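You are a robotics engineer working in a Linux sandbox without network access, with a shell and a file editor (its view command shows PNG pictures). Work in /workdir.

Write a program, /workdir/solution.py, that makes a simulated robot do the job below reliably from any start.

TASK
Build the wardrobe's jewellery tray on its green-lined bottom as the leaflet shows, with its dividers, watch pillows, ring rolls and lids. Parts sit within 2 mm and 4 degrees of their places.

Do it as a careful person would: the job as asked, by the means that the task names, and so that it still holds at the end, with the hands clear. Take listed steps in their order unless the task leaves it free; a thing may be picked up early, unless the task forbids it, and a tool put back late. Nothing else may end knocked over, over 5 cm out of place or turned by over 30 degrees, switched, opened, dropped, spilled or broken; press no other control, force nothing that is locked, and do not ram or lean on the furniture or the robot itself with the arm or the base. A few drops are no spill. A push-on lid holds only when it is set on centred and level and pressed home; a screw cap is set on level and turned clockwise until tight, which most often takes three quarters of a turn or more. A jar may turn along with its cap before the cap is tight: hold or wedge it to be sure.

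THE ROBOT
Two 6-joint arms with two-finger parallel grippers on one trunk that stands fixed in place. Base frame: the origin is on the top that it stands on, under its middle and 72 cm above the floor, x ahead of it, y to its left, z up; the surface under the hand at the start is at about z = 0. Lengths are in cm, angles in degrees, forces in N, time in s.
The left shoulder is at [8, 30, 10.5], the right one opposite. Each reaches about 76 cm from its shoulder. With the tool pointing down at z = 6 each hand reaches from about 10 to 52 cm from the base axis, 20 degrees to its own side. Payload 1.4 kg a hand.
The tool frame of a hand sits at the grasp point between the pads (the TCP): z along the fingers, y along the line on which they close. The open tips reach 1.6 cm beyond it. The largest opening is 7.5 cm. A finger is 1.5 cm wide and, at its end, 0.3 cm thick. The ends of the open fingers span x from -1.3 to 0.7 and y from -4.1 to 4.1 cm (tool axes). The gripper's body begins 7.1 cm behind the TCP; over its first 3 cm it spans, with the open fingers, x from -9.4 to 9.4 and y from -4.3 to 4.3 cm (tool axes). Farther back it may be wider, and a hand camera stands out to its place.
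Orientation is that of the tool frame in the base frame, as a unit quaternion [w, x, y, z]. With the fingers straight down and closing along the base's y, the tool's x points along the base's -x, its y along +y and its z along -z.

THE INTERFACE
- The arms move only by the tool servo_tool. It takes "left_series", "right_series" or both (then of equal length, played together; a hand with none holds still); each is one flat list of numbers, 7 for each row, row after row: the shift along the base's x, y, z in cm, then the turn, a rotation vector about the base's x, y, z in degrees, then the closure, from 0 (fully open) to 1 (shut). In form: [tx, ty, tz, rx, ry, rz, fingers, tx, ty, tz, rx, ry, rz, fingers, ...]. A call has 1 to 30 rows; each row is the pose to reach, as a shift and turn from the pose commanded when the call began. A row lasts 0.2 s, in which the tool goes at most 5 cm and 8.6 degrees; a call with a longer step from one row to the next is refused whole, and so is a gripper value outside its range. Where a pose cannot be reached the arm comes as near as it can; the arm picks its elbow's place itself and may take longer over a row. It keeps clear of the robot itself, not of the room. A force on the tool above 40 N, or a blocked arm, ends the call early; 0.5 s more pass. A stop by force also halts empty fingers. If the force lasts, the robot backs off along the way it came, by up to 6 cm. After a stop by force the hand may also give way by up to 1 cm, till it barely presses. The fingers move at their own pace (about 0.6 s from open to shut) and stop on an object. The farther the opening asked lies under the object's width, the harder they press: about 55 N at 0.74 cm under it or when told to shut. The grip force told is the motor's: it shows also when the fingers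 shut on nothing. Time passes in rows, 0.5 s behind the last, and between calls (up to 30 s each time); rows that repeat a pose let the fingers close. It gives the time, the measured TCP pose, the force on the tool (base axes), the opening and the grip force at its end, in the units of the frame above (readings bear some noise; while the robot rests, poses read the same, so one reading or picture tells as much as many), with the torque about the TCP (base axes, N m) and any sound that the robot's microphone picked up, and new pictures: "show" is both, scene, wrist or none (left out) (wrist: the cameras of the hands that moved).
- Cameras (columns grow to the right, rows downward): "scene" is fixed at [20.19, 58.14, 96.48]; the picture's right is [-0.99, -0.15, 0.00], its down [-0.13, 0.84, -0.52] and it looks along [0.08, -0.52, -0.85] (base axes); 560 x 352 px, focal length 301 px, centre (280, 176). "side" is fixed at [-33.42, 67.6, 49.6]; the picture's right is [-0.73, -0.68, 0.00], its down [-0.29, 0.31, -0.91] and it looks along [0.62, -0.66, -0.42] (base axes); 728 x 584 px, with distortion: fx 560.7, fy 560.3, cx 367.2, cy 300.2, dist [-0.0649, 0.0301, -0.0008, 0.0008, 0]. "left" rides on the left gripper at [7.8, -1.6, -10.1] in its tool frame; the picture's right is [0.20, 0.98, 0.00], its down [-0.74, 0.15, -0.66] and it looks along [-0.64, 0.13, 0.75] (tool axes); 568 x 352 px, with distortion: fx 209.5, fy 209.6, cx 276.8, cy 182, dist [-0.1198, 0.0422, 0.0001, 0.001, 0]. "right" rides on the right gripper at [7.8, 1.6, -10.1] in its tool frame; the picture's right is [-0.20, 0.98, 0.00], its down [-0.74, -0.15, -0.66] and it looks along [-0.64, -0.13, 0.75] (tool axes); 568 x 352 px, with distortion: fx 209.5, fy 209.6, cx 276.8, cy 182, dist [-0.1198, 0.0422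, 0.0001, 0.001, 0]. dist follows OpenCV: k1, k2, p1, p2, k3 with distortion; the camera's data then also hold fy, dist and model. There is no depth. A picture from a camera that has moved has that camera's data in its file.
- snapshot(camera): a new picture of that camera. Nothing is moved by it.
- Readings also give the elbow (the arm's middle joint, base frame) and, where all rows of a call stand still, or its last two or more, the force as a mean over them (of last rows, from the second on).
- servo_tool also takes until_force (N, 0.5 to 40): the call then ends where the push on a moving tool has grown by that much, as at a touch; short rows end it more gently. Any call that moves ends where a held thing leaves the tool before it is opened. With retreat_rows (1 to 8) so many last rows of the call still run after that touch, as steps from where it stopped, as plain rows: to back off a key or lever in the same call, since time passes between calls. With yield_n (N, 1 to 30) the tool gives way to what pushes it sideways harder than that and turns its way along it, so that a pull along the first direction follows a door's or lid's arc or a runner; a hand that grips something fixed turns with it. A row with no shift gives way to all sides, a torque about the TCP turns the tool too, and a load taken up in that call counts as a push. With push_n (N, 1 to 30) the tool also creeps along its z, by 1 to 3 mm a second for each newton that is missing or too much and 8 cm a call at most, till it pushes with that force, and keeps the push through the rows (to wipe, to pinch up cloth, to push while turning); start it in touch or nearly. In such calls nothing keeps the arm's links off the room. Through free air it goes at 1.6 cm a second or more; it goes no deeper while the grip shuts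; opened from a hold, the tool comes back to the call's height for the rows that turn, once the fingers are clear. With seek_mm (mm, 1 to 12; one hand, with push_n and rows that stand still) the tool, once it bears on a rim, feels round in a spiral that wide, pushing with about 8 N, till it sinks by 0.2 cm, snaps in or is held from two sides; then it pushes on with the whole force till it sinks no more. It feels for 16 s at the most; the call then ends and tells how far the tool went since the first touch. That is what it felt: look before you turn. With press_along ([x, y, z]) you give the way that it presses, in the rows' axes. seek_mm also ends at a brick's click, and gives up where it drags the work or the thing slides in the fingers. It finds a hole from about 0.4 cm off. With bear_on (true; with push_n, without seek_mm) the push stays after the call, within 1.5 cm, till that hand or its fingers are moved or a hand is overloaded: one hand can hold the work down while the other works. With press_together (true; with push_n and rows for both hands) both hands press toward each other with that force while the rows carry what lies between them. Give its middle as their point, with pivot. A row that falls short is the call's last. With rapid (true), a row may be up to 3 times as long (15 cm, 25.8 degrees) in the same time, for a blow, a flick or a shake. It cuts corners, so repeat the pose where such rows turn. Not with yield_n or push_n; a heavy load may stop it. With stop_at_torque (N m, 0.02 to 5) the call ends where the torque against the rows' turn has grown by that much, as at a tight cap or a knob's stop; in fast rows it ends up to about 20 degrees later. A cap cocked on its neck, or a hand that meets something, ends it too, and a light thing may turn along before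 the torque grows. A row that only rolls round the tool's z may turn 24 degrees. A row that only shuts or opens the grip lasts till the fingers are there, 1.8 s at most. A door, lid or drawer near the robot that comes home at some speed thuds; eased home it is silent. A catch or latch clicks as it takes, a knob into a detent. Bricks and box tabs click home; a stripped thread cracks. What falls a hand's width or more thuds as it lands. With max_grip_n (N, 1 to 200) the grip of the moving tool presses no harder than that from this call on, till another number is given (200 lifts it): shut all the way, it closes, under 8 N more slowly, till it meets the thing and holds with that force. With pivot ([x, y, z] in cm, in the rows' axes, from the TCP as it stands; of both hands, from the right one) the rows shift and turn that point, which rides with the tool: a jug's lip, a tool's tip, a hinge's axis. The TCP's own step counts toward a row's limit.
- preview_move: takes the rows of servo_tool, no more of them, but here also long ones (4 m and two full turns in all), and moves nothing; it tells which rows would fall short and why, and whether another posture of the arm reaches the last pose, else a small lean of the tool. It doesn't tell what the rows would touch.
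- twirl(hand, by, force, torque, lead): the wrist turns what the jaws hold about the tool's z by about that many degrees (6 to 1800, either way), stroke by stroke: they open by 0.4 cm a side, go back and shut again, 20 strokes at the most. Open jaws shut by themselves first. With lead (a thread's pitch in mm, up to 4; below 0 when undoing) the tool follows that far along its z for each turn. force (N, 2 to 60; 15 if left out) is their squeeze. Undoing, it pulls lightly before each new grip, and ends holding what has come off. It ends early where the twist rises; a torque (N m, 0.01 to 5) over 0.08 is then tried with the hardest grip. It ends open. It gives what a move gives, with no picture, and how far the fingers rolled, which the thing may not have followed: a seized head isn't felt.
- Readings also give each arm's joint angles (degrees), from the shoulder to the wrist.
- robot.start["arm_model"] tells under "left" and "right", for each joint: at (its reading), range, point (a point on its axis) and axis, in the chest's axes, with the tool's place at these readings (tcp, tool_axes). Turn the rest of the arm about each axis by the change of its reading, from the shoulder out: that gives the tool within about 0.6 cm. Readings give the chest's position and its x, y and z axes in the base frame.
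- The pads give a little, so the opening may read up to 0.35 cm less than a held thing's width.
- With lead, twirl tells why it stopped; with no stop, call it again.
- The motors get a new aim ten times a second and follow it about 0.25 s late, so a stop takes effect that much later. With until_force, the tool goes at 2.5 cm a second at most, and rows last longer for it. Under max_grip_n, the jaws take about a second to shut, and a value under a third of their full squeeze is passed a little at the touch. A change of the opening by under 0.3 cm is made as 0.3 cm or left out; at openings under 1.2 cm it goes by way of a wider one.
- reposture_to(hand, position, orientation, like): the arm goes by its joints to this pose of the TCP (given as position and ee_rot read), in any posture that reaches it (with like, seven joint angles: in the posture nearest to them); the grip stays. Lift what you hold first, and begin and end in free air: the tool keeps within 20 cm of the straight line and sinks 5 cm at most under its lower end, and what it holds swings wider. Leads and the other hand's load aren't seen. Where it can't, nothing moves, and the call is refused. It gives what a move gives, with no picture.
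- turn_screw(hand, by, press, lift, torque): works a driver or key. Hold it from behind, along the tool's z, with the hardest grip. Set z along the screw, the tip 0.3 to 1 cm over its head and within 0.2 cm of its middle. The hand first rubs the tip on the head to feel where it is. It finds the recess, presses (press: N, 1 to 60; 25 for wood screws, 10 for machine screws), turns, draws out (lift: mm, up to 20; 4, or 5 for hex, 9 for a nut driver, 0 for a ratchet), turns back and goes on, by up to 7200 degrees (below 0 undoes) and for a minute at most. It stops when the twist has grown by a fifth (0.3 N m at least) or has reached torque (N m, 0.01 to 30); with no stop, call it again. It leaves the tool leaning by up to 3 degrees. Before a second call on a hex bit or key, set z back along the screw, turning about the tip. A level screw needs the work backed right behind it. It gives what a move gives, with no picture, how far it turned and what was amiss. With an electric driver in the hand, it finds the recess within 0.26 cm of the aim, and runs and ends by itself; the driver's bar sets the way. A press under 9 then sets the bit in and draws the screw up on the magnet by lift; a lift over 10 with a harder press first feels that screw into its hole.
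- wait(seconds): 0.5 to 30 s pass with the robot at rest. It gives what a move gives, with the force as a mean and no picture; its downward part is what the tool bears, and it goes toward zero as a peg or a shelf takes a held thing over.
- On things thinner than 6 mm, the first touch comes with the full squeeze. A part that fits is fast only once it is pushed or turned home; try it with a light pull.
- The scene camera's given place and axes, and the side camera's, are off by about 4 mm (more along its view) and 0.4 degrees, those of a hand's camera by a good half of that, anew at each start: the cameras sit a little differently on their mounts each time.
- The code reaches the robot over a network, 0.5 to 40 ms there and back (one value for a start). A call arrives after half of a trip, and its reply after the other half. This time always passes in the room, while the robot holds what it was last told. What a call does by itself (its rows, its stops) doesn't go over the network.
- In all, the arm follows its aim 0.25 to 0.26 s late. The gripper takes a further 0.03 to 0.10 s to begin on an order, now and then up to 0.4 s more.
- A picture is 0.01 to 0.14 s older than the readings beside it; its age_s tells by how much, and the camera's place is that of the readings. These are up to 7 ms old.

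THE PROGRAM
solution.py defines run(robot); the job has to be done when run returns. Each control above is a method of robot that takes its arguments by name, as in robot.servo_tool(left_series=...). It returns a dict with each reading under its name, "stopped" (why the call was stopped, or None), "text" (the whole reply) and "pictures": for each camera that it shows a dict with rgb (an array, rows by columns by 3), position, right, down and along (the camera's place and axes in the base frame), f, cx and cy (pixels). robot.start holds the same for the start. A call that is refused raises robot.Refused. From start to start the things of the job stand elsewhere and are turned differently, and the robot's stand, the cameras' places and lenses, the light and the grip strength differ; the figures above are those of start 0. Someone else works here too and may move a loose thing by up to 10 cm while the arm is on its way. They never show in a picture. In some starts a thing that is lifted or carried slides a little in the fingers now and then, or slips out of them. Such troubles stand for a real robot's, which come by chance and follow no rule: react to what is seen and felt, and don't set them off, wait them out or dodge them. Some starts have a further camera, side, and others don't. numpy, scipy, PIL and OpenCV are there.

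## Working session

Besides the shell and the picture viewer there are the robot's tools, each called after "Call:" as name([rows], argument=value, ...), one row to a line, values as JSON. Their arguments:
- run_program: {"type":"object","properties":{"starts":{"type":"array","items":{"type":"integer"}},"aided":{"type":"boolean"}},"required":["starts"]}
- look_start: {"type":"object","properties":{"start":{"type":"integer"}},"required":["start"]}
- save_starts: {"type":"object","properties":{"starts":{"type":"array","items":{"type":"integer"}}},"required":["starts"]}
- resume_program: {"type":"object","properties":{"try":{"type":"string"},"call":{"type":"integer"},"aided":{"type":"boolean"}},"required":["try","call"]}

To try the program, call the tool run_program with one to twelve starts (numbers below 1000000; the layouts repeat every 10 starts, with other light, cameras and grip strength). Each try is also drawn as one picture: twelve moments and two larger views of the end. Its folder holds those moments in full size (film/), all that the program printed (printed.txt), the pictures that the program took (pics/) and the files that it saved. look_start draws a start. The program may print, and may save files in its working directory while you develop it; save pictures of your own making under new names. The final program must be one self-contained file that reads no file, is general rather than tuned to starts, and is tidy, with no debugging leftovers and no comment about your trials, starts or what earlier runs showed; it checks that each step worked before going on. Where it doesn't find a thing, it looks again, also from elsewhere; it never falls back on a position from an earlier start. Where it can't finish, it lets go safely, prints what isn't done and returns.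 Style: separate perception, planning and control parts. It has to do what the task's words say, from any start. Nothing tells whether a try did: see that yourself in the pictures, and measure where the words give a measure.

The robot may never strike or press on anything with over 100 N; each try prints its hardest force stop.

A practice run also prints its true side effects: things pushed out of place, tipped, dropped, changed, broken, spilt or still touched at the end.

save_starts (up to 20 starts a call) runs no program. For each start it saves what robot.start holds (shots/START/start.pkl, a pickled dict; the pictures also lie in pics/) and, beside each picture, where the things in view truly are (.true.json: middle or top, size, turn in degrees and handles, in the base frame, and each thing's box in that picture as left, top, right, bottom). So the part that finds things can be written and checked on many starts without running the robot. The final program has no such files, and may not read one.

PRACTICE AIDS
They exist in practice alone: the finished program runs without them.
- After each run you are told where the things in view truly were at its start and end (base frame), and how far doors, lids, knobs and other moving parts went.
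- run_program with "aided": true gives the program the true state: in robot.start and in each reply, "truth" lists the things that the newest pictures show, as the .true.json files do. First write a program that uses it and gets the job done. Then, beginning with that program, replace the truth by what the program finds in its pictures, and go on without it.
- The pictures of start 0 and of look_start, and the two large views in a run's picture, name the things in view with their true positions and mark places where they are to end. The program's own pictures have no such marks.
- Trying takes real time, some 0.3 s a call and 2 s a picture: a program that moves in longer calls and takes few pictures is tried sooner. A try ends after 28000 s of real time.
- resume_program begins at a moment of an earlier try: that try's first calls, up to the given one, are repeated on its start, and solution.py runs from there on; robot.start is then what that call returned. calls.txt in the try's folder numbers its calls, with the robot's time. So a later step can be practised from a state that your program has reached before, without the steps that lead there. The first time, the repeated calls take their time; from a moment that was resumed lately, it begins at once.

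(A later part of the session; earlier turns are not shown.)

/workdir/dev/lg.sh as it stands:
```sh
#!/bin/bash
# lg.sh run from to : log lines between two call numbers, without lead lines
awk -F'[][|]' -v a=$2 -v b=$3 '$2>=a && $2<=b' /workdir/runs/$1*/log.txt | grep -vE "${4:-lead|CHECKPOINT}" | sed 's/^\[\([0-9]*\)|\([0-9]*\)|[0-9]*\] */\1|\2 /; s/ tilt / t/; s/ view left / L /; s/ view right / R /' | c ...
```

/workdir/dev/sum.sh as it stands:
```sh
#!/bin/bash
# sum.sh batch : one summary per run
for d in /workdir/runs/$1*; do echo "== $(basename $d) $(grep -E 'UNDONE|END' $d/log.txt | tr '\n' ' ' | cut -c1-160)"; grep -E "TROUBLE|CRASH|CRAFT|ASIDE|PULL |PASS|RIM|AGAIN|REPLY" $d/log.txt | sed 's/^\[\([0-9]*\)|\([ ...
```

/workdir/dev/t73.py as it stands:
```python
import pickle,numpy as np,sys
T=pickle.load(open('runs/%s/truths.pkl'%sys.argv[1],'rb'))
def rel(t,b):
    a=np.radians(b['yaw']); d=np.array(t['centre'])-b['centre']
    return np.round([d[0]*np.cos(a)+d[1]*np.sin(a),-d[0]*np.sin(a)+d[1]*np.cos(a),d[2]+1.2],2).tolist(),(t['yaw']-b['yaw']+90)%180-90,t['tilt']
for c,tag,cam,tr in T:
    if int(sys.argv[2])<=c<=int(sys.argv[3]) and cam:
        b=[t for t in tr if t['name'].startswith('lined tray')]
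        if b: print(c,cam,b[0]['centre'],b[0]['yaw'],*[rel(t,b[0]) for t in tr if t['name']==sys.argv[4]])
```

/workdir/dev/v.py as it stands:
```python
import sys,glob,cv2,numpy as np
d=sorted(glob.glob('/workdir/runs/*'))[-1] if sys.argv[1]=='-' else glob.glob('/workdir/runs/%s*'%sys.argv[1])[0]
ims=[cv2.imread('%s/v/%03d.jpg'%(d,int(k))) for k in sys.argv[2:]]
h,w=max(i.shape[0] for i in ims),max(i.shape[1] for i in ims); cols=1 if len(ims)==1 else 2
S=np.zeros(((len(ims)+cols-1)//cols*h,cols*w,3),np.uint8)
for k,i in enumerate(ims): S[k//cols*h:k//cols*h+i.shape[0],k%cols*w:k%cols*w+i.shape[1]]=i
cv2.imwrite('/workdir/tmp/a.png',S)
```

Call:
run_program(starts=[160,161,162,163,164,165,166,167,168,169], aided=true)

```text
start 160: the program ran to its end; ended at 1079 s after 459 calls; force stops 0; side effects: none; picture: runs/042_start160/film.png
truly, at the start (base frame, cm): lined tray bottom middle [24.9, -1.6, 1.2], turned -160.0 degrees; long tray wall middle [22.2, 34.3, 3.2], turned -83.0 degrees; short tray wall middle [27.6, -24.2, 3.2], turned -179.0 degrees; long divider middle [31.1, 35.4, 2.7], turned -83.0 degrees; short divider middle [27.7, -33.2, 2.7], turned 1.0 degrees; watch pillow middle [55.3, 31.2, 1.9], turned -100.0 degrees; ring roll middle [29.1, -53.5, 1.6], turned -97.0 degrees; cell lid middle [42.7, -24.0, 1.3], turned -95.0 degrees; long tray wall middle [26.6, 34.9, 3.2], turned 97.0 degrees; short tray wall middle [27.6, -28.7, 3.2], turned 1.0 degrees; long divider middle [35.6, 36.0, 2.7], turned -83.0 degrees; short divider middle [27.7, -37.7, 2.7], turned 1.0 degrees; watch pillow middle [53.1, 7.4, 1.9], turned 46.0 degrees; ring roll middle [34.7, -51.8, 1.6], turned -85.0 degrees; cell lid middle [41.3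, -45.9, 1.3], turned 100.0 degrees; long board holder middle [28.9, 35.1, 1.1], turned -83.0 degrees
truly, at the end (base frame, cm): lined tray bottom middle [24.9, -1.6, 1.2], turned -160.0 degrees; long tray wall middle [21.7, 6.8, 3.5], turned -160.0 degrees; short tray wall middle [13.2, -5.9, 3.5], turned -70.0 degrees; long divider middle [25.8, -4.3, 3.0], turned -160.0 degrees; short divider middle [20.9, -3.0, 3.0], turned 110.0 degrees; watch pillow middle [17.2, -4.4, 3.1], turned 20.0 degrees; ring roll middle [25.2, -2.8, 2.8], turned 21.0 degrees; cell lid middle [26.8, -7.0, 5.5], turned -159.0 degrees; long tray wall middle [27.9, -9.9, 3.5], turned 20.0 degrees; short tray wall middle [36.5, 2.7, 3.5], turned 110.0 degrees; long divider middle [23.8, 1.2, 3.0], turned -160.0 degrees; short divider middle [28.8, -0.1, 3.0], turned 110.0 degrees; watch pillow middle [32.6, 1.3, 3.1], turned 20.0 degrees; ring roll middle [24.3, -0.4, 2.8], turned 21.0 degrees; cell lid middle [22.8, 3.9, 5.5], turned -159.0 degrees; long board holder middle [28.8, 35.1, 1.1], turned -83.0 degrees
undone [] troubles 0

start 161: the program ran to its end; ended at 1368 s after 578 calls; force stops 0; side effects: none; picture: runs/042_start161/film.png
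truly, at the start (base frame, cm): lined tray bottom middle [32.5, -9.0, 1.2], turned -176.0 degrees; long tray wall middle [24.7, 20.0, 3.2], turned -97.0 degrees; short tray wall middle [30.7, -38.5, 3.2], turned 177.0 degrees; long divider middle [33.6, 18.9, 2.7], turned -97.0 degrees; short divider middle [30.3, -47.5, 2.7], turned -3.0 degrees; watch pillow middle [59.2, 19.2, 1.9], turned 81.0 degrees; ring roll middle [12.1, -47.8, 1.6], turned -161.0 degrees; cell lid middle [45.0, -41.1, 1.3], turned -83.0 degrees; long tray wall middle [12.0, 5.3, 2.3], turned 72.0 degrees; short tray wall middle [30.5, -43.0, 3.2], turned -3.0 degrees; long divider middle [38.1, 18.3, 2.7], turned -97.0 degrees; short divider middle [30.1, -52.0, 2.7], turned -3.0 degrees; watch pillow middle [57.3, 7.8, 1.9], turned -148.0 degrees; ring roll middle [13.1, -59.1, 1.6], turned -105.0 degrees; cell lid middle [25.4, -68.8, 1.3], turned 177.0 degrees; long board holder middle [31.4, 19.1, 1.1], turned -97.0 degrees
truly, at the end (base frame, cm): lined tray bottom middle [32.5, -9.0, 1.2], turned -176.0 degrees; long tray wall middle [33.1, -17.9, 3.5], turned 4.0 degrees; short tray wall middle [20.1, -9.9, 3.5], turned -86.0 degrees; long divider middle [32.3, -6.1, 3.0], turned 4.0 degrees; short divider middle [28.3, -9.3, 3.0], turned 94.0 degrees; watch pillow middle [40.6, -8.5, 3.1], turned -176.0 degrees; cell lid middle [32.9, -14.8, 5.5], turned 4.0 degrees; long tray wall middle [31.8, -0.2, 3.5], turned -176.0 degrees; short tray wall middle [44.9, -8.1, 3.5], turned 94.0 degrees; long divider middle [32.7, -11.9, 3.0], turned 4.0 degrees; short divider middle [36.7, -8.7, 3.0], turned 94.0 degrees; watch pillow middle [24.4, -9.6, 3.1], turned -176.0 degrees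; ring roll middle [32.3, -7.8, 2.8], turned 5.0 degrees; cell lid middle [32.0, -3.2, 5.5], turned -176.0 degrees; short board holder middle [30.4, -45.1, 1.1], turned -93.0 degrees; long board holder middle [31.3, 19.2, 1.1], turned -97.0 degrees
Trouble: the left arm was stopped: stopped in row 11 (left hand): the held thing left the tool; the commanded pose is now the measured one.
Trouble: the left arm was stopped: stopped in row 12 (left hand): the held thing left the tool; the commanded pose is now the measured one.
undone [] troubles 2

start 162: the program ran to its end; ended at 1171 s after 491 calls; force stops 0; side effects: none; picture: runs/042_start162/film.png
truly, at the start (base frame, cm): lined tray bottom middle [31.7, 13.2, 1.2], turned -93.0 degrees; long tray wall middle [15.1, 46.5, 2.3], turned -77.0 degrees; short tray wall middle [26.5, -7.1, 3.2], turned 180.0 degrees; long divider middle [36.6, 50.1, 2.7], turned -89.0 degrees; short divider middle [26.5, -16.1, 2.7], turned 0.0 degrees; watch pillow middle [62.9, 34.3, 1.9], turned 74.0 degrees; ring roll middle [12.5, 10.3, 1.6], turned -11.0 degrees; cell lid middle [55.6, 21.5, 1.3], turned -67.0 degrees; long tray wall middle [32.1, 50.0, 3.2], turned 91.0 degrees; short tray wall middle [26.5, -11.6, 3.2], turned 0.0 degrees; long divider middle [41.1, 50.2, 2.7], turned -89.0 degrees; short divider middle [26.5, -20.6, 2.7], turned 0.0 degrees; watch pillow middle [47.8, 32.7, 1.9], turned -19.0 degrees; ring roll middle [20.8, -29.8, 1.6], turned -95.0 degrees; cell lid middle [57.0, 9.9, 1.3], turned 91.0 degrees; long board holder middle [34.4, 50.0, 1.1], turned -89.0 degrees
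truly, at the end (base frame, cm): lined tray bottom middle [31.7, 13.3, 1.2], turned -93.0 degrees; long tray wall middle [40.6, 12.7, 3.5], turned 87.0 degrees; short tray wall middle [32.4, 25.7, 3.5], turned 177.0 degrees; long divider middle [28.8, 13.4, 3.0], turned 86.0 degrees; short divider middle [31.9, 17.5, 3.0], turned 177.0 degrees; watch pillow middle [31.1, 5.1, 3.1], turned 87.0 degrees; ring roll middle [30.5, 13.3, 2.8], turned -94.0 degrees; cell lid middle [37.5, 12.9, 5.5], turned -93.0 degrees; long tray wall middle [22.8, 13.8, 3.5], turned -93.0 degrees; short tray wall middle [30.9, 0.9, 3.5], turned -4.0 degrees; long divider middle [34.6, 13.1, 3.0], turned 86.0 degrees; short divider middle [31.4, 9.1, 3.0], turned -3.0 degrees; watch pillow middle [32.1, 21.5, 3.1], turned -94.0 degrees; ring roll middle [33.0, 13.3, 2.8], turned -94.0 degrees; cell lid middle [25.9, 13.6, 5.5], turned 86.0 degrees; long board holder middle [34.3, 50.0, 1.1], turned -89.0 degrees
truly, parts that move: brown sample box right back ear turns from 90 (shut) to 0 (open) degrees: 0 at the start, 0 to 0 on the way, 0 at the end
Trouble: the watch pillow is not where it was.
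undone [] troubles 1

start 163: the program ran to its end; ended at 1083 s after 463 calls; force stops 0; side effects: none; picture: runs/042_start163/film.png
truly, at the start (base frame, cm): lined tray bottom middle [28.9, -22.8, 1.2], turned -91.0 degrees; long tray wall middle [55.6, 9.7, 2.3], turned -87.0 degrees; short tray wall middle [22.4, -45.0, 3.2], turned -171.0 degrees; long divider middle [19.7, 9.1, 2.7], turned -102.0 degrees; short divider middle [23.8, -53.9, 2.7], turned 9.0 degrees; watch pillow middle [41.3, 14.2, 1.9], turned 116.0 degrees; ring roll middle [3.1, -48.2, 1.6], turned -49.0 degrees; cell lid middle [47.7, -25.2, 1.3], turned 75.0 degrees; long tray wall middle [15.3, 10.1, 3.2], turned 78.0 degrees; short tray wall middle [23.1, -49.5, 3.2], turned 9.0 degrees; long divider middle [24.1, 8.2, 2.7], turned -102.0 degrees; short divider middle [24.5, -58.3, 2.7], turned 9.0 degrees; watch pillow middle [4.6, -10.7, 1.9], turned 170.0 degrees; ring roll middle [24.2, -71.1, 1.6], turned -33.0 degrees; cell lid middle [37.6, -45.4, 1.3], turned -86.0 degrees; short board holder middle [23.5, -51.7, 1.1], turned -81.0 degrees
truly, at the end (base frame, cm): lined tray bottom middle [28.9, -22.8, 1.2], turned -91.0 degrees; long tray wall middle [20.0, -22.6, 3.5], turned -91.0 degrees; short tray wall middle [29.0, -10.4, 3.5], turned 179.0 degrees; long divider middle [31.8, -22.8, 3.0], turned -91.0 degrees; short divider middle [28.9, -18.6, 3.0], turned -1.0 degrees; watch pillow middle [28.9, -31.0, 3.1], turned -91.0 degrees; ring roll middle [30.2, -22.9, 2.8], turned 89.0 degrees; cell lid middle [34.7, -22.9, 5.5], turned 89.0 degrees; long tray wall middle [37.8, -22.9, 3.5], turned 89.0 degrees; short tray wall middle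 [28.7, -35.2, 3.5], turned -1.0 degrees; long divider middle [26.0, -22.7, 3.0], turned -91.0 degrees; short divider middle [28.8, -27.0, 3.0], turned -1.0 degrees; watch pillow middle [29.1, -14.7, 3.1], turned -91.0 degrees; ring roll middle [27.6, -22.9, 2.8], turned 89.0 degrees; cell lid middle [23.1, -22.7, 5.5], turned -91.0 degrees; short board holder middle [23.4, -51.5, 1.1], turned -81.0 degrees
Trouble: the lid is not where it was.
undone [] troubles 1

start 164: the program ran to its end; ended at 1139 s after 507 calls; force stops 0; side effects: none; picture: runs/042_start164/film.png
truly, at the start (base frame, cm): lined tray bottom middle [48.2, 24.6, 1.2], turned -169.0 degrees; long tray wall middle [14.0, 55.0, 3.2], turned -85.0 degrees; short tray wall middle [30.7, 2.2, 3.2], turned 176.0 degrees; long divider middle [23.0, 55.7, 2.7], turned -85.0 degrees; short divider middle [30.0, -6.7, 2.7], turned -4.0 degrees; watch pillow middle [37.9, 64.1, 1.9], turned 127.0 degrees; ring roll middle [28.4, -19.5, 1.6], turned 148.0 degrees; cell lid middle [14.1, 1.4, 1.3], turned 105.0 degrees; long tray wall middle [18.5, 55.3, 3.2], turned 95.0 degrees; short tray wall middle [30.3, -2.2, 3.2], turned -4.0 degrees; long divider middle [27.5, 56.1, 2.7], turned -85.0 degrees; short divider middle [29.7, -11.2, 2.7], turned -4.0 degrees; watch pillow middle [15.2, 19.8, 1.9], turned 97.0 degrees; ring roll middle [31.5, -27.4, 1.6], turned 20.0 degrees; cell lid middle [42.8, -10.1, 1.3], turned -93.0 degrees; leaflet middle [59.9, -10.0, 11.8], turned -90.0 degrees
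truly, at the end (base frame, cm): lined tray bottom middle [41.2, 21.4, 1.2], turned -169.0 degrees; long tray wall middle [39.5, 30.2, 3.5], turned -169.0 degrees; short tray wall middle [53.3, 23.8, 3.5], turned 101.0 degrees; long divider middle [40.6, 24.3, 3.0], turned -169.0 degrees; short divider middle [37.0, 20.7, 3.0], turned -79.0 degrees; watch pillow middle [33.1, 19.9, 3.1], turned -168.0 degrees; ring roll middle [41.0, 22.8, 2.8], turned -169.0 degrees; cell lid middle [40.0, 27.1, 5.5], turned -169.0 degrees; long tray wall middle [42.8, 12.7, 3.5], turned 11.0 degrees; short tray wall middle [28.9, 19.1, 3.5], turned -79.0 degrees; long divider middle [41.7, 18.6, 3.0], turned -169.0 degrees; short divider middle [45.2, 22.3, 3.0], turned -79.0 degrees; watch pillow middle [49.3, 22.9, 3.1], turned 11.0 degrees; ring roll middle [41.4, 20.2, 2.8], turned -170.0 degrees; cell lid middle [42.3, 15.7, 5.5], turned 11.0 degrees; long board holder middle [20.7, 55.5, 1.1], turned -85.0 degrees
undone [] troubles 0

start 165: the program ran to its end; ended at 1157 s after 502 calls; force stops 0; side effects: none; picture: runs/042_start165/film.png
truly, at the start (base frame, cm): lined tray bottom middle [31.9, 22.5, 1.2], turned -91.0 degrees; long tray wall middle [22.3, 54.4, 3.2], turned -87.0 degrees; short tray wall middle [36.0, -2.6, 3.2], turned 154.0 degrees; long divider middle [31.2, 54.9, 2.7], turned -87.0 degrees; short divider middle [32.0, -10.7, 2.7], turned -26.0 degrees; watch pillow middle [56.2, 55.5, 1.9], turned -123.0 degrees; ring roll middle [16.1, 16.5, 1.6], turned -71.0 degrees; cell lid middle [54.0, 25.8, 1.3], turned 145.0 degrees; long tray wall middle [5.8, 53.2, 2.3], turned 45.0 degrees; short tray wall middle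 [34.0, -6.6, 3.2], turned -26.0 degrees; long divider middle [35.7, 55.1, 2.7], turned -87.0 degrees; short divider middle [30.1, -14.7, 2.7], turned -26.0 degrees; watch pillow middle [53.5, 35.9, 1.9], turned -76.0 degrees; ring roll middle [21.2, -26.4, 1.6], turned 171.0 degrees; cell lid middle [41.5, -28.6, 1.3], turned 71.0 degrees; short board holder middle [33.0, -8.6, 1.1], turned -116.0 degrees
truly, at the end (base frame, cm): lined tray bottom middle [31.9, 22.5, 1.2], turned -91.0 degrees; long tray wall middle [40.8, 22.3, 3.5], turned 89.0 degrees; short tray wall middle [32.1, 34.9, 3.5], turned 179.0 degrees; long divider middle [34.8, 22.4, 3.0], turned 89.0 degrees; short divider middle [32.0, 26.7, 3.0], turned -1.0 degrees; watch pillow middle [31.6, 14.2, 3.1], turned 89.0 degrees; ring roll middle [30.6, 22.6, 2.8], turned -92.0 degrees; cell lid middle [26.1, 22.5, 5.5], turned 89.0 degrees; long tray wall middle [23.0, 22.6, 3.5], turned -91.0 degrees; short tray wall middle [31.7, 10.1, 3.5], turned -1.0 degrees; long divider middle [29.0, 22.5, 3.0], turned 89.0 degrees; short divider middle [31.8, 18.3, 3.0], turned -1.0 degrees; watch pillow middle [32.0, 30.7, 3.1], turned -91.0 degrees; ring roll middle [33.2, 22.5, 2.8], turned 89.0 degrees; cell lid middle [37.7, 22.3, 5.5], turned 89.0 degrees; long board holder middle [29.0, 54.7, 1.1], turned -87.0 degrees
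undone [] troubles 0

start 166: the program ran to its end; ended at 1504 s after 582 calls; force stops 0; side effects: none; picture: runs/042_start166/film.png
truly, at the start (base frame, cm): lined tray bottom middle [33.1, 22.5, 1.2], turned -90.0 degrees; long tray wall middle [4.0, 63.7, 0.6], turned -107.0 degrees; short tray wall middle [18.2, -0.2, 3.2], turned -162.0 degrees; long divider middle [17.1, 53.4, 2.7], turned -113.0 degrees; short divider middle [20.9, -8.8, 2.7], turned 18.0 degrees; watch pillow middle [51.7, 55.1, 1.9], turned 94.0 degrees; ring roll middle [7.6, 14.4, 1.6], turned -151.0 degrees; cell lid middle [44.7, 2.5, 1.3], turned -92.0 degrees; long tray wall middle [13.0, 55.2, 3.2], turned 67.0 degrees; short tray wall middle [19.6, -4.5, 3.2], turned 18.0 degrees; long divider middle [21.3, 51.7, 2.7], turned -113.0 degrees; short divider middle [22.3, -13.1, 2.7], turned 18.0 degrees; watch pillow middle [49.8, 42.2, 1.9], turned 2.0 degrees; ring roll middle [40.4, -23.4, 1.6], turned -69.0 degrees; cell lid middle [36.0, -8.7, 1.3], turned -77.0 degrees; short board holder middle [20.2, -6.7, 1.1], turned -72.0 degrees
truly, at the end (base frame, cm): lined tray bottom middle [33.1, 22.6, 1.2], turned -90.0 degrees; long tray wall middle [42.0, 22.6, 3.5], turned 90.0 degrees; short tray wall middle [33.1, 35.0, 3.5], turned 180.0 degrees; long divider middle [30.2, 22.6, 3.0], turned 90.0 degrees; short divider middle [20.9, -8.8, 2.7], turned 18.0 degrees; watch pillow middle [51.7, 55.1, 1.9], turned 94.0 degrees; ring roll middle [7.3, 14.5, 1.6], turned -146.0 degrees; cell lid middle [44.7, 2.5, 1.3], turned -92.0 degrees; long tray wall middle [24.2, 22.6, 3.5], turned -90.0 degrees; short tray wall middle [33.1, 10.2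, 3.5], turned 0.0 degrees; long divider middle [36.0, 22.6, 3.0], turned 90.0 degrees; short divider middle [22.3, -13.1, 2.7], turned 18.0 degrees; watch pillow middle [49.8, 42.2, 1.9], turned 2.0 degrees; ring roll middle [40.4, -23.4, 1.6], turned -69.0 degrees; cell lid middle [36.0, -8.7, 1.3], turned -77.0 degrees; long board holder middle [15.5, 54.2, 1.1], turned -114.0 degrees
Trouble: the long divider does not go in.
Trouble: a long divider does not lie in its place.
Trouble: the long divider has shifted in the fingers.
Trouble: the long divider is not where it was.
Trouble: the long divider does not go in.
Trouble: the long divider does not go in.
Trouble: the long divider has shifted in the fingers.
CRASH

start 167: the program ran to its end; ended at 1395 s after 611 calls; force stops 0; side effects: none; picture: runs/042_start167/film.png
truly, at the start (base frame, cm): lined tray bottom middle [40.6, 27.2, 1.2], turned 5.0 degrees; long tray wall middle [24.4, 55.3, 3.2], turned -91.0 degrees; short tray wall middle [30.1, 2.6, 3.2], turned -177.0 degrees; long divider middle [33.4, 55.2, 2.7], turned -91.0 degrees; short divider middle [30.5, -6.4, 2.7], turned 3.0 degrees; watch pillow middle [47.4, 43.9, 1.9], turned -162.0 degrees; ring roll middle [12.5, 7.3, 1.6], turned -129.0 degrees; cell lid middle [43.5, 3.0, 1.3], turned -90.0 degrees; long tray wall middle [4.4, 46.9, 2.3], turned 143.0 degrees; short tray wall middle [30.3, -1.9, 3.2], turned 3.0 degrees; long divider middle [37.9, 55.1, 2.7], turned -91.0 degrees; short divider middle [30.7, -10.9, 2.7], turned 3.0 degrees; watch pillow middle [57.0, 56.4, 1.9], turned -31.0 degrees; ring roll middle [28.3, -30.1, 1.6], turned -122.0 degrees; cell lid middle [34.6, -21.2, 1.3],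 turned -179.0 degrees; long board holder middle [31.2, 55.2, 1.1], turned -91.0 degrees
truly, at the end (base frame, cm): lined tray bottom middle [38.2, 25.9, 1.2], turned 6.0 degrees; long tray wall middle [37.2, 34.8, 3.5], turned -174.0 degrees; short tray wall middle [25.9, 24.5, 3.5], turned -84.0 degrees; long divider middle [37.9, 28.8, 3.0], turned -174.0 degrees; short divider middle [34.0, 25.4, 3.0], turned -84.0 degrees; watch pillow middle [30.1, 25.0, 3.1], turned -174.0 degrees; ring roll middle [38.0, 27.2, 2.8], turned 6.0 degrees; cell lid middle [37.5, 31.7, 5.5], turned -174.0 degrees; long tray wall middle [39.2, 17.1, 3.5], turned 6.0 degrees; short tray wall middle [50.5, 27.2, 3.5], turned 96.0 degrees; long divider middle [38.5, 23.0, 3.0], turned -174.0 degrees; short divider middle [42.4, 26.3, 3.0], turned -84.0 degrees; watch pillow middle [46.4, 26.8, 3.1], turned 6.0 degrees; ring roll middle [38.4, 24.7, 2.8], turned 6.0 degrees; cell lid middle [38.8, 20.2, 5.5], turned -173.0 degrees; long board holder middle [31.1, 55.2, 1.1], turned -91.0 degrees
Trouble: the left arm was stopped: stopped in row 11 (left hand): the held thing left the tool; the commanded pose is now the measured one.
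undone [] troubles 1

start 168: the program ran to its end; ended at 1187 s after 513 calls; force stops 0; side effects: none; picture: runs/042_start168/film.png
truly, at the start (base frame, cm): lined tray bottom middle [26.5, 22.7, 1.2], turned 86.0 degrees; long tray wall middle [8.7, 52.5, 2.3], turned 55.0 degrees; short tray wall middle [25.9, 2.3, 3.2], turned -176.0 degrees; long divider middle [31.0, 56.9, 2.7], turned -98.0 degrees; short divider middle [26.4, -6.7, 2.7], turned 4.0 degrees; watch pillow middle [43.2, 55.2, 1.9], turned -92.0 degrees; ring roll middle [30.9, -23.0, 1.6], turned -39.0 degrees; cell lid middle [43.5, 3.0, 1.3], turned -90.0 degrees; long tray wall middle [53.4, 37.3, 2.3], turned 96.0 degrees; short tray wall middle [26.2, -2.2, 3.2], turned 4.0 degrees; long divider middle [35.4, 56.2, 2.7], turned -98.0 degrees; short divider middle [26.7, -11.2, 2.7], turned 4.0 degrees; watch pillow middle [60.9, 51.3, 1.9], turned -114.0 degrees; ring roll middle [41.9, -28.8, 1.6], turned -38.0 degrees; cell lid middle [43.4, -10.5, 1.3], turned -96.0 degrees; long board holder middle [28.7, 57.2, 1.1], turned -98.0 degrees
truly, at the end (base frame, cm): lined tray bottom middle [26.6, 22.8, 1.2], turned 86.0 degrees; long tray wall middle [35.4, 22.1, 3.5], turned 86.0 degrees; short tray wall middle [27.4, 35.1, 3.5], turned 176.0 degrees; long divider middle [29.4, 22.6, 3.0], turned 86.0 degrees; short divider middle [26.2, 18.6, 3.0], turned -4.0 degrees; watch pillow middle [26.0, 14.5, 3.1], turned 86.0 degrees; ring roll middle [27.9, 22.7, 2.8], turned 86.0 degrees; cell lid middle [32.3, 22.4, 5.5], turned -94.0 degrees; long tray wall middle [17.7, 23.4, 3.5], turned -94.0 degrees; short tray wall middle [25.6, 10.4,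 3.5], turned -4.0 degrees; long divider middle [23.6, 23.0, 3.0], turned 86.0 degrees; short divider middle [26.8, 27.0, 3.0], turned 176.0 degrees; watch pillow middle [27.2, 30.9, 3.1], turned -94.0 degrees; ring roll middle [25.3, 22.9, 2.8], turned 87.0 degrees; cell lid middle [20.8, 23.2, 5.5], turned -95.0 degrees; long board holder middle [28.7, 57.2, 1.1], turned -98.0 degrees
truly, parts that move: brown sample box right back ear turns from 90 (shut) to 0 (open) degrees: 0 at the start, 0 to 0 on the way, 0 at the end
undone [] troubles 0

start 169: the program ran to its end; ended at 1515 s after 661 calls; force stops 0; side effects: none; picture: runs/042_start169/film.png
truly, at the start (base frame, cm): lined tray bottom middle [29.0, 20.0, 1.2], turned 10.0 degrees; long tray wall middle [18.8, 54.4, 3.2], turned -86.0 degrees; short tray wall middle [23.7, -7.1, 3.2], turned 158.0 degrees; long divider middle [27.8, 55.1, 2.7], turned -86.0 degrees; short divider middle [20.2, -15.4, 2.7], turned -22.0 degrees; watch pillow middle [44.2, 57.1, 1.9], turned 3.0 degrees; ring roll middle [23.7, -33.7, 1.6], turned -156.0 degrees; cell lid middle [38.7, -2.1, 1.3], turned -90.0 degrees; long tray wall middle [1.6, 49.1, 2.3], turned 73.0 degrees; short tray wall middle [21.9, -11.2, 3.2], turned -22.0 degrees; long divider middle [32.3, 55.4, 2.7], turned -86.0 degrees; short divider middle [18.5, -19.6, 2.7], turned -22.0 degrees; watch pillow middle [49.4, 38.7, 1.9], turned 69.0 degrees; ring roll middle [36.7, -23.7, 1.6], turned 46.0 degrees; cell lid middle [38.6, -12.0, 1.3], turned -92.0 degrees; leaflet middle [56.3, -17.4, 11.8], turned -93.0 degrees
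truly, at the end (base frame, cm): lined tray bottom middle [29.0, 20.0, 1.2], turned 10.0 degrees; long tray wall middle [30.5, 11.2, 3.5], turned 10.0 degrees; short tray wall middle [41.1, 22.2, 3.5], turned 100.0 degrees; long divider middle [29.5, 17.1, 3.0], turned -170.0 degrees; short divider middle [24.8, 19.2, 3.0], turned -80.0 degrees; watch pillow middle [36.9, 21.4, 3.1], turned 10.0 degrees; ring roll middle [28.7, 21.3, 2.8], turned 10.0 degrees; cell lid middle [27.8, 25.7, 5.5], turned -170.0 degrees; long tray wall middle [27.3, 28.7, 3.5], turned -170.0 degrees; short tray wall middle [16.7, 17.8, 3.5], turned -80.0 degrees; long divider middle [28.4, 22.8, 3.0], turned -170.0 degrees; short divider middle [33.1, 20.7, 3.0], turned -80.0 degrees; watch pillow middle [21.0, 18.4, 3.1], turned 10.0 degrees; ring roll middle [29.2, 18.8, 2.8], turned -169.0 degrees; cell lid middle [29.9, 14.3, 5.5], turned 10.0 degrees; long board holder middle [25.5, 54.9, 1.1], turned -86.0 degrees
truly, parts that move: brown sample box right lid wing turns from 90 (shut) to 0 (open) degrees: 0 at the start, 0 to 0 on the way, 0 at the end
Trouble: the long wall does not go in.
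Trouble: the ring roll is not where it was.
undone [] troubles 2
```

```bash
cd /workdir && dev/sum.sh 042 20 | sed 's/[0-9]*|[0-9]* push_home 0[^;]*;//g'; python dev/err.py 042 | tail -8
```

```text
== 042_start160 [459|182|1079] UNDONE [459|182|1079] END 1690s 

== 042_start161 [578|226|1368] UNDONE [578|226|1368] END 1923s 
384|152 REPLY stopped in row 11 (left hand): the held thing left the tool; the commanded pose is now the measu;384|152 TROUBLE the left arm was stopped: stopped in row 11 (left hand): the held thing left the tool; the com;415|164 REPLY stopped in row 12 (left hand): the held thing left the tool; the commanded pose is now the measu;415|164 TROUBLE the left arm was stopped: stopped in row 12 (left hand): the held thing left the tool; the com;444|175 ASIDE watch pillow;462|182 PASS 20.37 2.38 13.39 stand;563|220 lower 0 0.35 AGAIN;
wpi 0.05 E(0.1 0.1 0.0 tilt 180) == 042_start162 [491|194|1171] UNDONE [491|194|1171] END 1746s 
117|49 push_home 1 4.69 4.31 AGAIN;340|133 TROUBLE the watch pillow is not where it was;
== 042_start163 [463|184|1083] UNDONE [463|184|1083] END 1624s 
399|159 TROUBLE the lid is not where it was;
== 042_start164 [507|204|1139] UNDONE [507|204|1139] END 1733s 
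107|46 PULL 47.97 24.88 1.20;
== 042_start165 [502|196|1156] UNDONE [502|196|1156] END 1733s 

== 042_start166 [582|221|1504] END 2379s 
63|28 PASS 18.19 -1.62 24.00 stand;80|34 PASS 31.83 -6.96 13.73 stand;90|37 PASS 18.19 -1.62 24.00 stand;225|88 RIM 1.69 1.09;225|88 start_far_end 0 2.17 0.01 AGAIN;228|89 RIM 1.75 0.84;228|89 start_far_end 1 2.11 0.01 AGAIN;231|90 RIM 1.70 1.02;231|90 start_far_end 2 2.14 0.01 AGAIN;234|91 RIM 1.83 1.15;234|91 start_far_end 3 2.32 0.01 AGAIN;234|91 TROUBLE the long divider does not go in;260|101 RIM 1.70 1.29;260|101 start_far_end 0 2.19 0.01 AGAIN;263|102 RIM 1.76 1.39;263|102 start_far_end 1 2.31 0.01 AGAIN;270|105 push_home 1 4.19 3.10 AGAIN;272|106 push_home 2 4.41 2.94 AGAIN;289|112 TROUBLE a long divider does not lie in its place;
== 042_start167 [611|240|1395] UNDONE [611|240|1395] END 1960s 
60|27 REPLY stopped in row 11 (left hand): the held thing left the tool; the commanded pose is now the measure;60|27 TROUBLE the left arm was stopped: stopped in row 11 (left hand): the held thing left the tool; the comma;159|66 ASIDE short wall;167|69 PULL 40.43 27.45 1.24;
== 042_start168 [513|202|1187] UNDONE [513|202|1187] END 1800s 
180|75 push_home 1 4.54 4.33 AGAIN;
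== 042_start169 [661|248|1515] UNDONE [661|248|1515] END 2127s 
67|28 start_near_end 0 -0.06 -1.04 AGAIN;82|31 start_near_end 1 0.02 -0.97 AGAIN;97|34 start_near_end 2 0.06 -0.90 AGAIN;112|37 start_near_end 3 0.07 -0.78 AGAIN;127|40 start_near_end 4 0.08 -1.06 AGAIN;127|40 TROUBLE the long wall does not go in;280|98 start_far_end 0 1.29 1.10 AGAIN;406|148 start_near_end 0 0.14 -0.86 AGAIN;481|176 TROUBLE the ring roll is not where it was;
cell lid           n 18 rms x 0.051 y 0.061  max 0.13  >.17: 0 >.2: 0
lined tray bottom  n 9 rms x 0.037 y 0.035  max 0.07  >.17: 0 >.2: 0
long divider       n 18 rms x 0.028 y 0.023  max 0.06  >.17: 0 >.2: 0
long tray wall     n 18 rms x 0.029 y 0.028  max 0.07  >.17: 0 >.2: 0
ring roll          n 18 rms x 0.079 y 0.051  max 0.14  >.17: 0 >.2: 0
short divider      n 18 rms x 0.025 y 0.037  max 0.09  >.17: 0 >.2: 0
short tray wall    n 18 rms x 0.031 y 0.034  max 0.07  >.17: 0 >.2: 0
watch pillow       n 18 rms x 0.072 y 0.079  max 0.18  >.17: 1 >.2: 0
```

```bash
cd /workdir && dev/lg.sh 042_start166 205 292 "CHECKPOINT|evidence|FOUND|lead [0-9]+  " 170; tail -22 runs/042_start166/log.txt | cut -c1-200
```

```text
206|80 L ldi  45/0.59,13/0.58 48/0.61,15/0.65 moved 0.12 0.4 T(-0.3 0.4 -0.1 t0) |
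208|81 L ldi  87/0.85,15/0.75 moved 0.13 0.5 T(-0.3 0.3 -0.1 t0) | bbo0.4
210|82 L ldi  76/0.73,13/0.68 moved 0.02 0.1 T(-0.3 0.3 -0.1 t0) | bbo0.6
211|82 gripped 0.50
213|83 L ldi H 28/0.43,9/0.73 28/0.44,9/0.78 27/0.60,1/0.15 moved 2.19 6.6 T(-0.4 -0.1 2.0 t0) |
216|84 L ldi H 57/0.16,1/0.70 57/0.16,1/0.70 67/0.67,5/0.33 moved 3.12 5.9 T(-0.3 -1.3 -0.3 t3) |
218|85 L ldi H 68/0.69,5/0.01 63/0.74,1/0.40 moved 0.07 0.2 T(-0.2 -1.4 -0.1 t2) |
220|86 L ldi H 66/0.71,3/0.28 moved 0.04 0.1 T(-0.2 -1.4 -0.0 t2) |
221|86 lead 29 T dq 0.02 -0.11 -0.50 0.46 0.01 -0.23 q 14 -4 118 66 85 -79 F 0 0 1 w 0.50
222|87 L ldi H 66/0.72,3/0.28 moved 0.10 0.4 T(-0.2 -1.4 0.0 t3) |
222|87 start_near_end 0 1.11 -0.13 ok
224|87 lead 56 T dq -0.18 -0.75 -0.34 0.12 -0.94 -0.32 q 16 -3 119 63 87 -77 F -1 2 2 w 0.50
225|88 L ldi H 67/0.62,3/0.12 66/0.69,3/0.06 69/0.69,3/0.18 moved 0.02 0.0 T(-0.2 -1.5 0.4 t5) |
225|88 RIM 1.69 1.09
225|88 start_far_end 0 2.17 0.01 AGAIN
227|88 lead 56 T dq -0.26 -0.87 -0.71 0.39 -1.05 -0.42 q 18 -2 118 64 90 -75 F 0 0 3 w 0.50
228|89 L ldi H 68/0.71,4/0.44 moved 0.16 0.6 T(-0.2 -1.2 0.4 t5) | sho0.5
228|89 RIM 1.75 0.84
228|89 start_far_end 1 2.11 0.01 AGAIN
230|89 lead 56 T dq -0.12 -0.64 -0.69 0.27 -0.93 -0.00 q 20 -1 118 65 94 -73 F 1 -1 4 w 0.50
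231|90 L ldi H 65/0.64,4/0.72 64/0.61,3/0.69 61/0.60,1/0.75 moved 0.16 0.2 T(-0.3 -1.2 0.5 t5) |
231|90 RIM 1.70 1.02
231|90 start_far_end 2 2.14 0.01 AGAIN
233|90 lead 56 T dq -0.12 -0.39 -0.75 0.36 -0.91 -0.23 q 22 1 117 66 97 -71 F 1 1 3 w 0.50
234|91 L ldi H 62/0.66,2/0.11 60/0.71,2/0.48 moved 0.04 0.2 T(-0.2 -1.0 0.5 t5) |
234|91 RIM 1.83 1.15
234|91 start_far_end 3 2.32 0.01 AGAIN
234|91 TROUBLE the long divider does not go in
234|91 RECOVER
249|96 sift 5
251|97 L ldi H 60/0.58,0/0.40 60/0.53,2/0.00 60/0.58,2/0.17 moved 0.04 0.1 T(-0.2 1.7 0.2 t4) | wpi0.6
253|98 L ldi H 64/0.65,2/0.17 61/0.66,0/0.40 73/0.55,2/0.28 moved 0.02 0.0 T(-0.2 1.7 0.2 t3) |
255|99 L ldi H 64/0.73,2/0.27 moved 0.02 0.0 T(-0.2 1.7 0.3 t3) |
256|99 lead 29 T dq 0.12 -0.41 -0.39 0.35 -0.06 0.02 q 9 7 108 62 77 96 F 0 0 0 w 0.50
257|100 L ldi H 63/0.75,2/0.17 moved 0.01 0.0 T(-0.1 1.7 0.2 t3) |
257|100 start_near_end 0 1.00 -0.36 ok
259|100 lead 56 T dq 0.18 -0.86 -0.32 0.32 0.55 0.27 q 7 7 111 59 74 94 F -1 -1 2 w 0.50
260|101 L ldi H 62/0.45,2/0.05 59/0.55,2/0.48 59/0.57,2/0.49 moved 0.39 0.6 T(-0.1 1.4 0.7 t4) |
260|101 RIM 1.70 1.29
260|101 start_far_end 0 2.19 0.01 AGAIN
262|101 lead 56 T dq 0.01 -0.62 -0.30 0.06 0.44 0.23 q 5 8 112 57 69 92 F -2 0 0 w 0.50
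263|102 L ldi H 59/0.78,2/0.02 moved 0.08 0.4 T(-0.1 1.4 0.7 t4) |
263|102 RIM 1.76 1.39
263|102 start_far_end 1 2.31 0.01 AGAIN
265|102 lead 56 T dq -0.06 -0.66 -0.19 -0.05 0.47 0.15 q 3 8 113 56 64 90 F 0 0 2 w 0.50
266|103 L ldi H 56/0.85,0/0.34 moved 0.02 0.2 T(-0.1 1.3 0.8 t4) |
266|103 start_far_end 2 1.69 1.42 ok
267|103 lead 29 T dq 0.45 -2.37 -1.71 2.42 1.33 1.03 q 3 10 117 51 65 91 F 0 -2 12 w 0.50
268|104 L ldi H 52/0.65,0/0.12 54/0.77,2/0.05 moved 0.56 1.1 T(-0.2 0.9 1.5 t10) |
268|104 push_home 0 4.19 3.18 AGAIN
269|104 lead 29 T dq 0.67 -3.08 -1.96 3.65 2.51 1.98 q 4 9 117 51 65 92 F -4 -3 15 w 0.50
270|105 L ldi H 50/0.58,1/0.02 47/0.64,2/1.00 50/0.68,2/1.00 moved 0.03 0.2 T(-0.2 0.8 1.6 t10) |
270|105 push_home 1 4.19 3.10 AGAIN
271|105 lead 29 T dq 0.95 -3.78 -2.26 4.12 3.02 2.60 q 4 9 117 50 66 93 F -4 -5 18 w 0.50
272|106 L ldi H 49/0.85,1/0.13 moved 0.06 0.6 T(-0.2 0.8 1.5 t11) |
272|106 push_home 2 4.41 2.94 AGAIN
272|106 RELEASE long divider 0.29 -0.02 0.83 -1.08 -3.45 1.52
273|106 lead 6 T dq -0.03 -0.07 -0.09 0.08 0.24 0.14 q 4 9 117 50 66 93 F 2 0 0 w 0.50
275|106 PRESS long divider
278|107 L bbo  208/0.93,28/0.85 moved 0.01 0.0 T(-0.2 0.4 -0.1 t0) |
280|108 L bbo  203/0.93,28/0.91 moved 0.00 0.0 T(-0.2 0.4 -0.1 t0) | ldi0.6
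282|109 L bbo  197/0.93,28/0.91 moved 0.02 0.1 T(-0.3 0.4 -0.1 t0) |
283|109 lead 20 T dq 0.27 -1.36 -1.97 2.64 0.56 0.26 q 10 9 108 62 89 -83 F 1 -2 11 w 0.00
283|109 press 4.84
284|110 L bbo  174/0.79,5/0.75 moved 0.01 0.1 T(-0.2 0.3 -0.1 t0) | ldi0.2
285|110 lead 8 T dq 0.74 -2.85 -2.36 3.51 1.38 0.62 q 11 8 110 61 89 -83 F -2 -3 16 w 0.00
285|110 press 4.79
286|111 L bbo  200/0.79,39/0.82 moved 0.01 0.0 T(-0.3 0.3 -0.1 t0) | ldi0.2
287|111 lead 8 T dq 1.00 -3.97 -3.18 4.96 1.89 0.96 q 11 8 110 60 90 -82 F -3 -3 22 w 0.00
287|111 press 4.72
288|112 L bbo  192/0.77,39/0.80 moved 0.01 0.0 T(-0.3 0.3 -0.1 t0) | ldi0.2
289|112 TROUBLE a long divider does not lie in its place
289|112 RECOVER
[578|219|1496]     lead 7  dq -0.36 0.32 0.46 -0.77 -0.28 -0.46 q -51 38 59 57 109 35 F 1 2 -2 w 1.50
[582|221|1504] CRASH Traceback (most recent call last):
  File "solution.py", line 3090, in run
    b.build(); b.clear_away()
               ~~~~~~~~~~~~^^
  File "solution.py", line 2993, in g
    r=f(s,*a,**k)
  File "solution.py", line 2994, in g
    if after: after(s,r,*a,**k)
              ~~~~~^^^^^^^^^^^^
  File "solution.py", line 3038, in <lambda>
    wrap(Builder,'clear_away',after=lambda s,r:(s.scout.fixed_views(),placed(s,r,None,None)))
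                                                                      ~~~~~~^^^^^^^^^^^^^^^
  File "solution.py", line 3049, in placed
    note('PLACED',*['%s %.2f %s;'%(short(b.kind),norm(difference(b.value,b.place if b.place is not None else seat)[:3]),seat_error(b)) for b in s.tracker.bodies if b.parent is s.tracker.tray][-14:])
                                                      ~~~~~~~~~~^^^^^^^^^^^^^^^^^^^^^^^^^^^^^^^^^^^^^^^^^^^^^^^^^^
  File "solution.py", line 89, in difference
    return np.r_[A[:3, 3] - B[:3, 3], rotvec(A[:3, :3] @ B[:3, :3].T)]
                            ~^^^^^^^
TypeError: 'NoneType' object is not subscriptable

[582|221|1504] END 2379s
```

```bash
cd /workdir && python dev/v.py 042_start166 86 87 88 91
```

```text
(no output)
```

View /workdir/tmp/a.png

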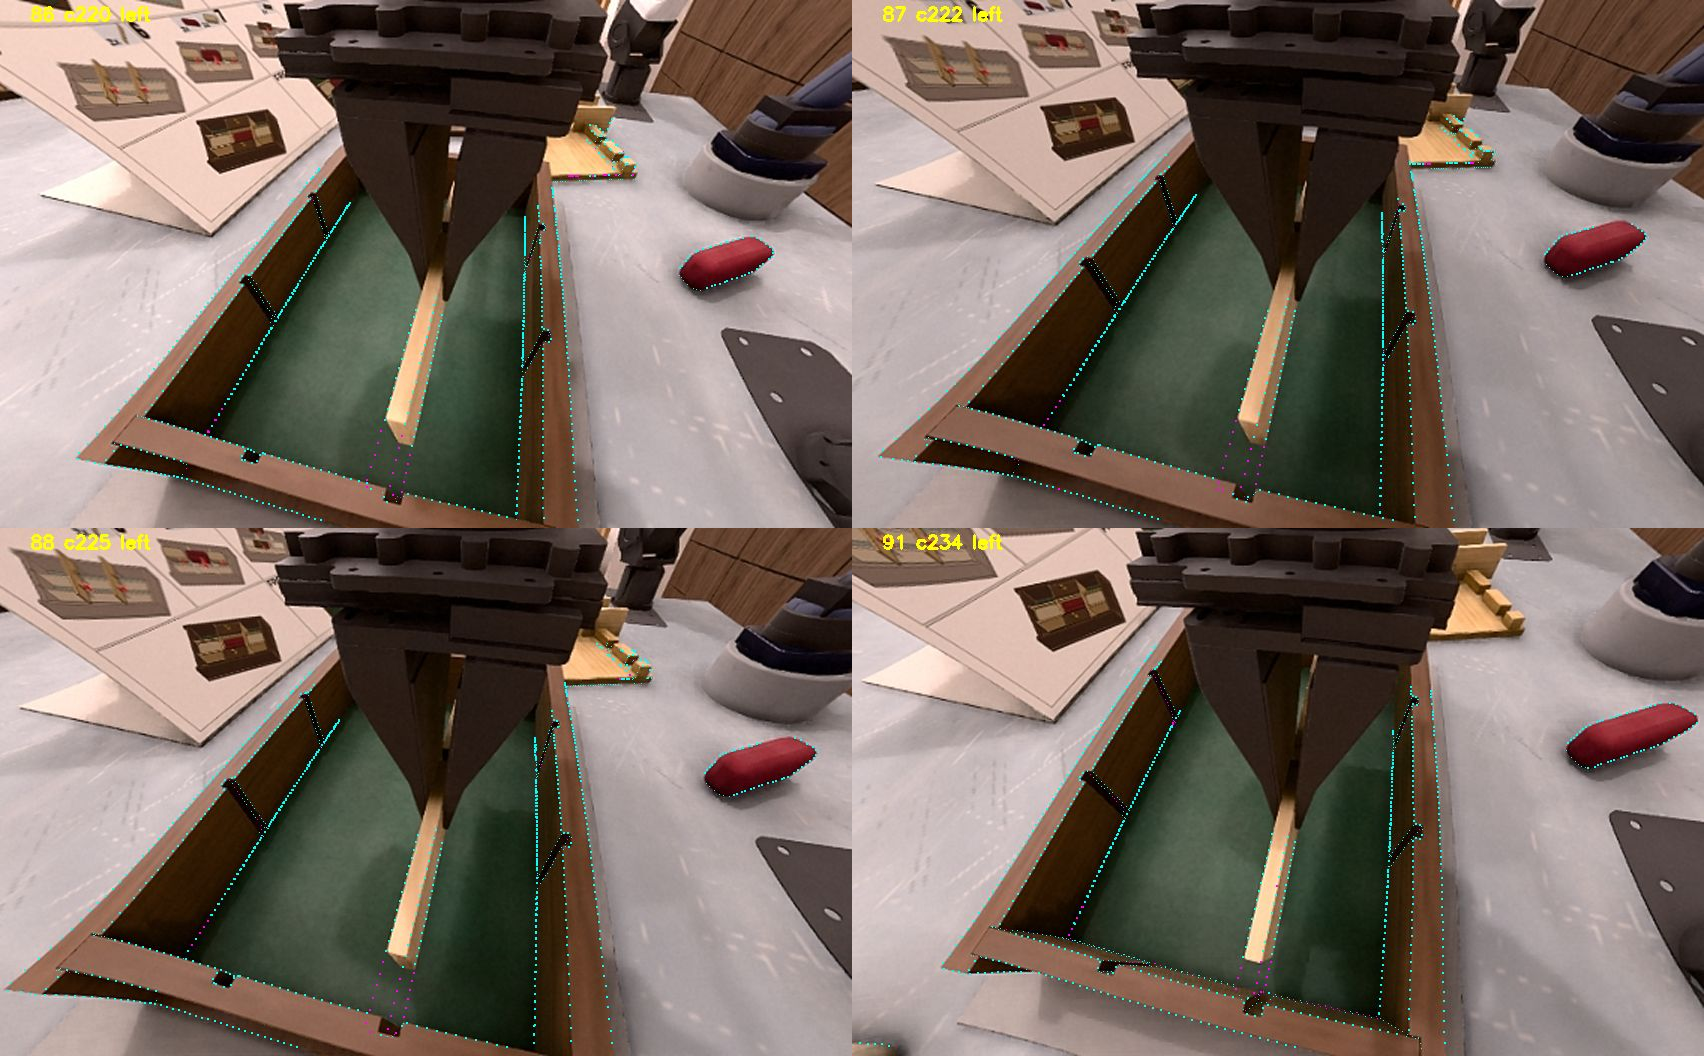

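```bash
cd /workdir && python dev/v.py 042_start166 82 83 84 85; sed -n '/^def expected_edges/,$p' src/30_pictures.py; python dev/t73.py 042_start166 206 222 'long divider'; ls runs/042_start166/pics | sed -n '80,90p' | tr '\n' ' '
```

```text
def expected_edges(view, scene, count):
    """The edge points of the scene's first things that should show in a view."""
    rows = [np.zeros((0, 10))]
    for index, (shape, T) in enumerate(scene.things[:count]):
        edge = outline(view, shape, T)
        points = apply(T, edge[:, :3])
        uv, depth = view.project(points)
        step = 10 * (view.project(points + .1 * edge[:, 3:6] @ T[:3, :3].T)[0] - uv)
        length = norm(step, axis=1) + 1e-9
        thinned = np.diff(np.floor(np.cumsum(np.minimum(length / 3, 1))), prepend=0) > 0
        keep = (depth > 2) & view.inside(uv, 4) & (length > .2) & thinned
        rows.append(np.c_[np.full(len(uv), index), points, uv, step[:, ::-1] * (-1, 1)
                          / length[:, None], depth, edge[:, 6]][keep])
    rows = np.vstack(rows)
    if not len(rows):
        return None
    owner, uv, across, depth = rows[:, 0].astype(int), rows[:, 4:6], rows[:, 6:8], rows[:, 8]
    probes = uv[:, None] + np.array([-2.2, -.3, .3, 2.2])[:, None] * across[:, None]
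    met, thing, material, normal = [a.reshape(len(rows), 4, *a.shape[1:]) for a in
                                    cast(view.pose[:3, 3], view.rays(probes), scene)]
    slack = np.where(rows[:, 9] > 0, 1.2, .15 + .012 * depth)
    own = ((thing == owner[:, None]) & (np.abs(met - depth[:, None]) < slack[:, None]))[:, 1:3]
    alike = (np.diff(material) == 0) & (np.abs(np.diff(normal, axis=1)).sum(2) < .3)
    shows = own.any(1) & (met[:, 1:3].min(1) > depth - slack) & ~alike[:, 1] \
        & (material != UNKNOWN).all(1)
    lit = (normal[:, ::3, Z] > .7) & (thing[:, ::3] == owner[:, None])
    same = material[:, 0] == material[:, 3]
    worth = np.where(alike[:, 0] & alike[:, 2], 1, .15) * np.where(same & ~lit.any(1), .15, 1) \
        * np.where(rows[:, 3] < .45, .15, 1)
    edges = dict(owner=owner, point=rows[:, 1:4], uv=uv, across=across, depth=depth, worth=worth,
                 material=material[:, ::3], brighter=same * np.diff(lit.astype(int))[:, 0])
    return SimpleNamespace(**{k: v[shows] for k, v in edges.items()}) if shows.any() else None


def edge_scores(view, edges, reach):
    """Looks across each expected edge in steps of half a pixel. Gives for each step how well
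    the picture shows this edge there (0 to 1), and the exact offset at which it does."""
    half = int(2 * reach) + 4
    offsets = np.arange(-half, half + 1) / 2
    line = edges.uv[:, None] + offsets[:, None] * edges.across[:, None]
    along = (edges.across[:, ::-1] * (1, -1))[:, None]
    profile = sum(sample(view.rgb, line + d * along) for d in (-1, 0, 1)) / 3
    slope = norm(profile[:, 3:-1] - profile[:, 1:-3] + .7 * (profile[:, 4:] - profile[:, :-4]),
                 axis=2) / 2.4
    a, b, c = slope[:, 1:-3], slope[:, 2:-2], slope[:, 3:-1]
    odds, rows = sample(view.materials, line) @ LOOKS, np.arange(len(line))
    before, after = (np.where(this[:, None] >= 0, odds[rows, :, this], 1 - odds[rows, :, other])
                     for this, other in (edges.material.T, edges.material.T[::-1]))
    light = profile.sum(2) + 1
    contrast = (light[:, 8:] - light[:, :-8]) / (light[:, 8:] + light[:, :-8])
    score = ((b >= a) & (b > c) & (b > 3.5)) * b / (b + 12) \
        * (.08 + before[:, :-8]) * (.08 + after[:, 8:]) \
        * np.where(contrast * edges.brighter[:, None] < 0, .15, 1)
    peak = np.clip(.25 * (a - c) / np.minimum(a - 2 * b + c, -1e-6), -.5, .5)
    exact = offsets[4:-4] + peak + .39 * contrast       # blur moves edges to their dark side
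    return np.minimum(1, score / .3), exact
122_right.png 124_right.json 124_right.png 126_right.json 126_right.png 130_right.json 130_right.png 135_right.json 135_right.png 137_right.json 137_right.png Traceback (most recent call last):
  File "/workdir/dev/t73.py", line 2, in <module>
    T=pickle.load(open('runs/%s/truths.pkl'%sys.argv[1],'rb'))
                  ~~~~^^^^^^^^^^^^^^^^^^^^^^^^^^^^^^^^^^^^^^^
FileNotFoundError: [Errno 2] No such file or directory: 'runs/042_start166/truths.pkl'
```

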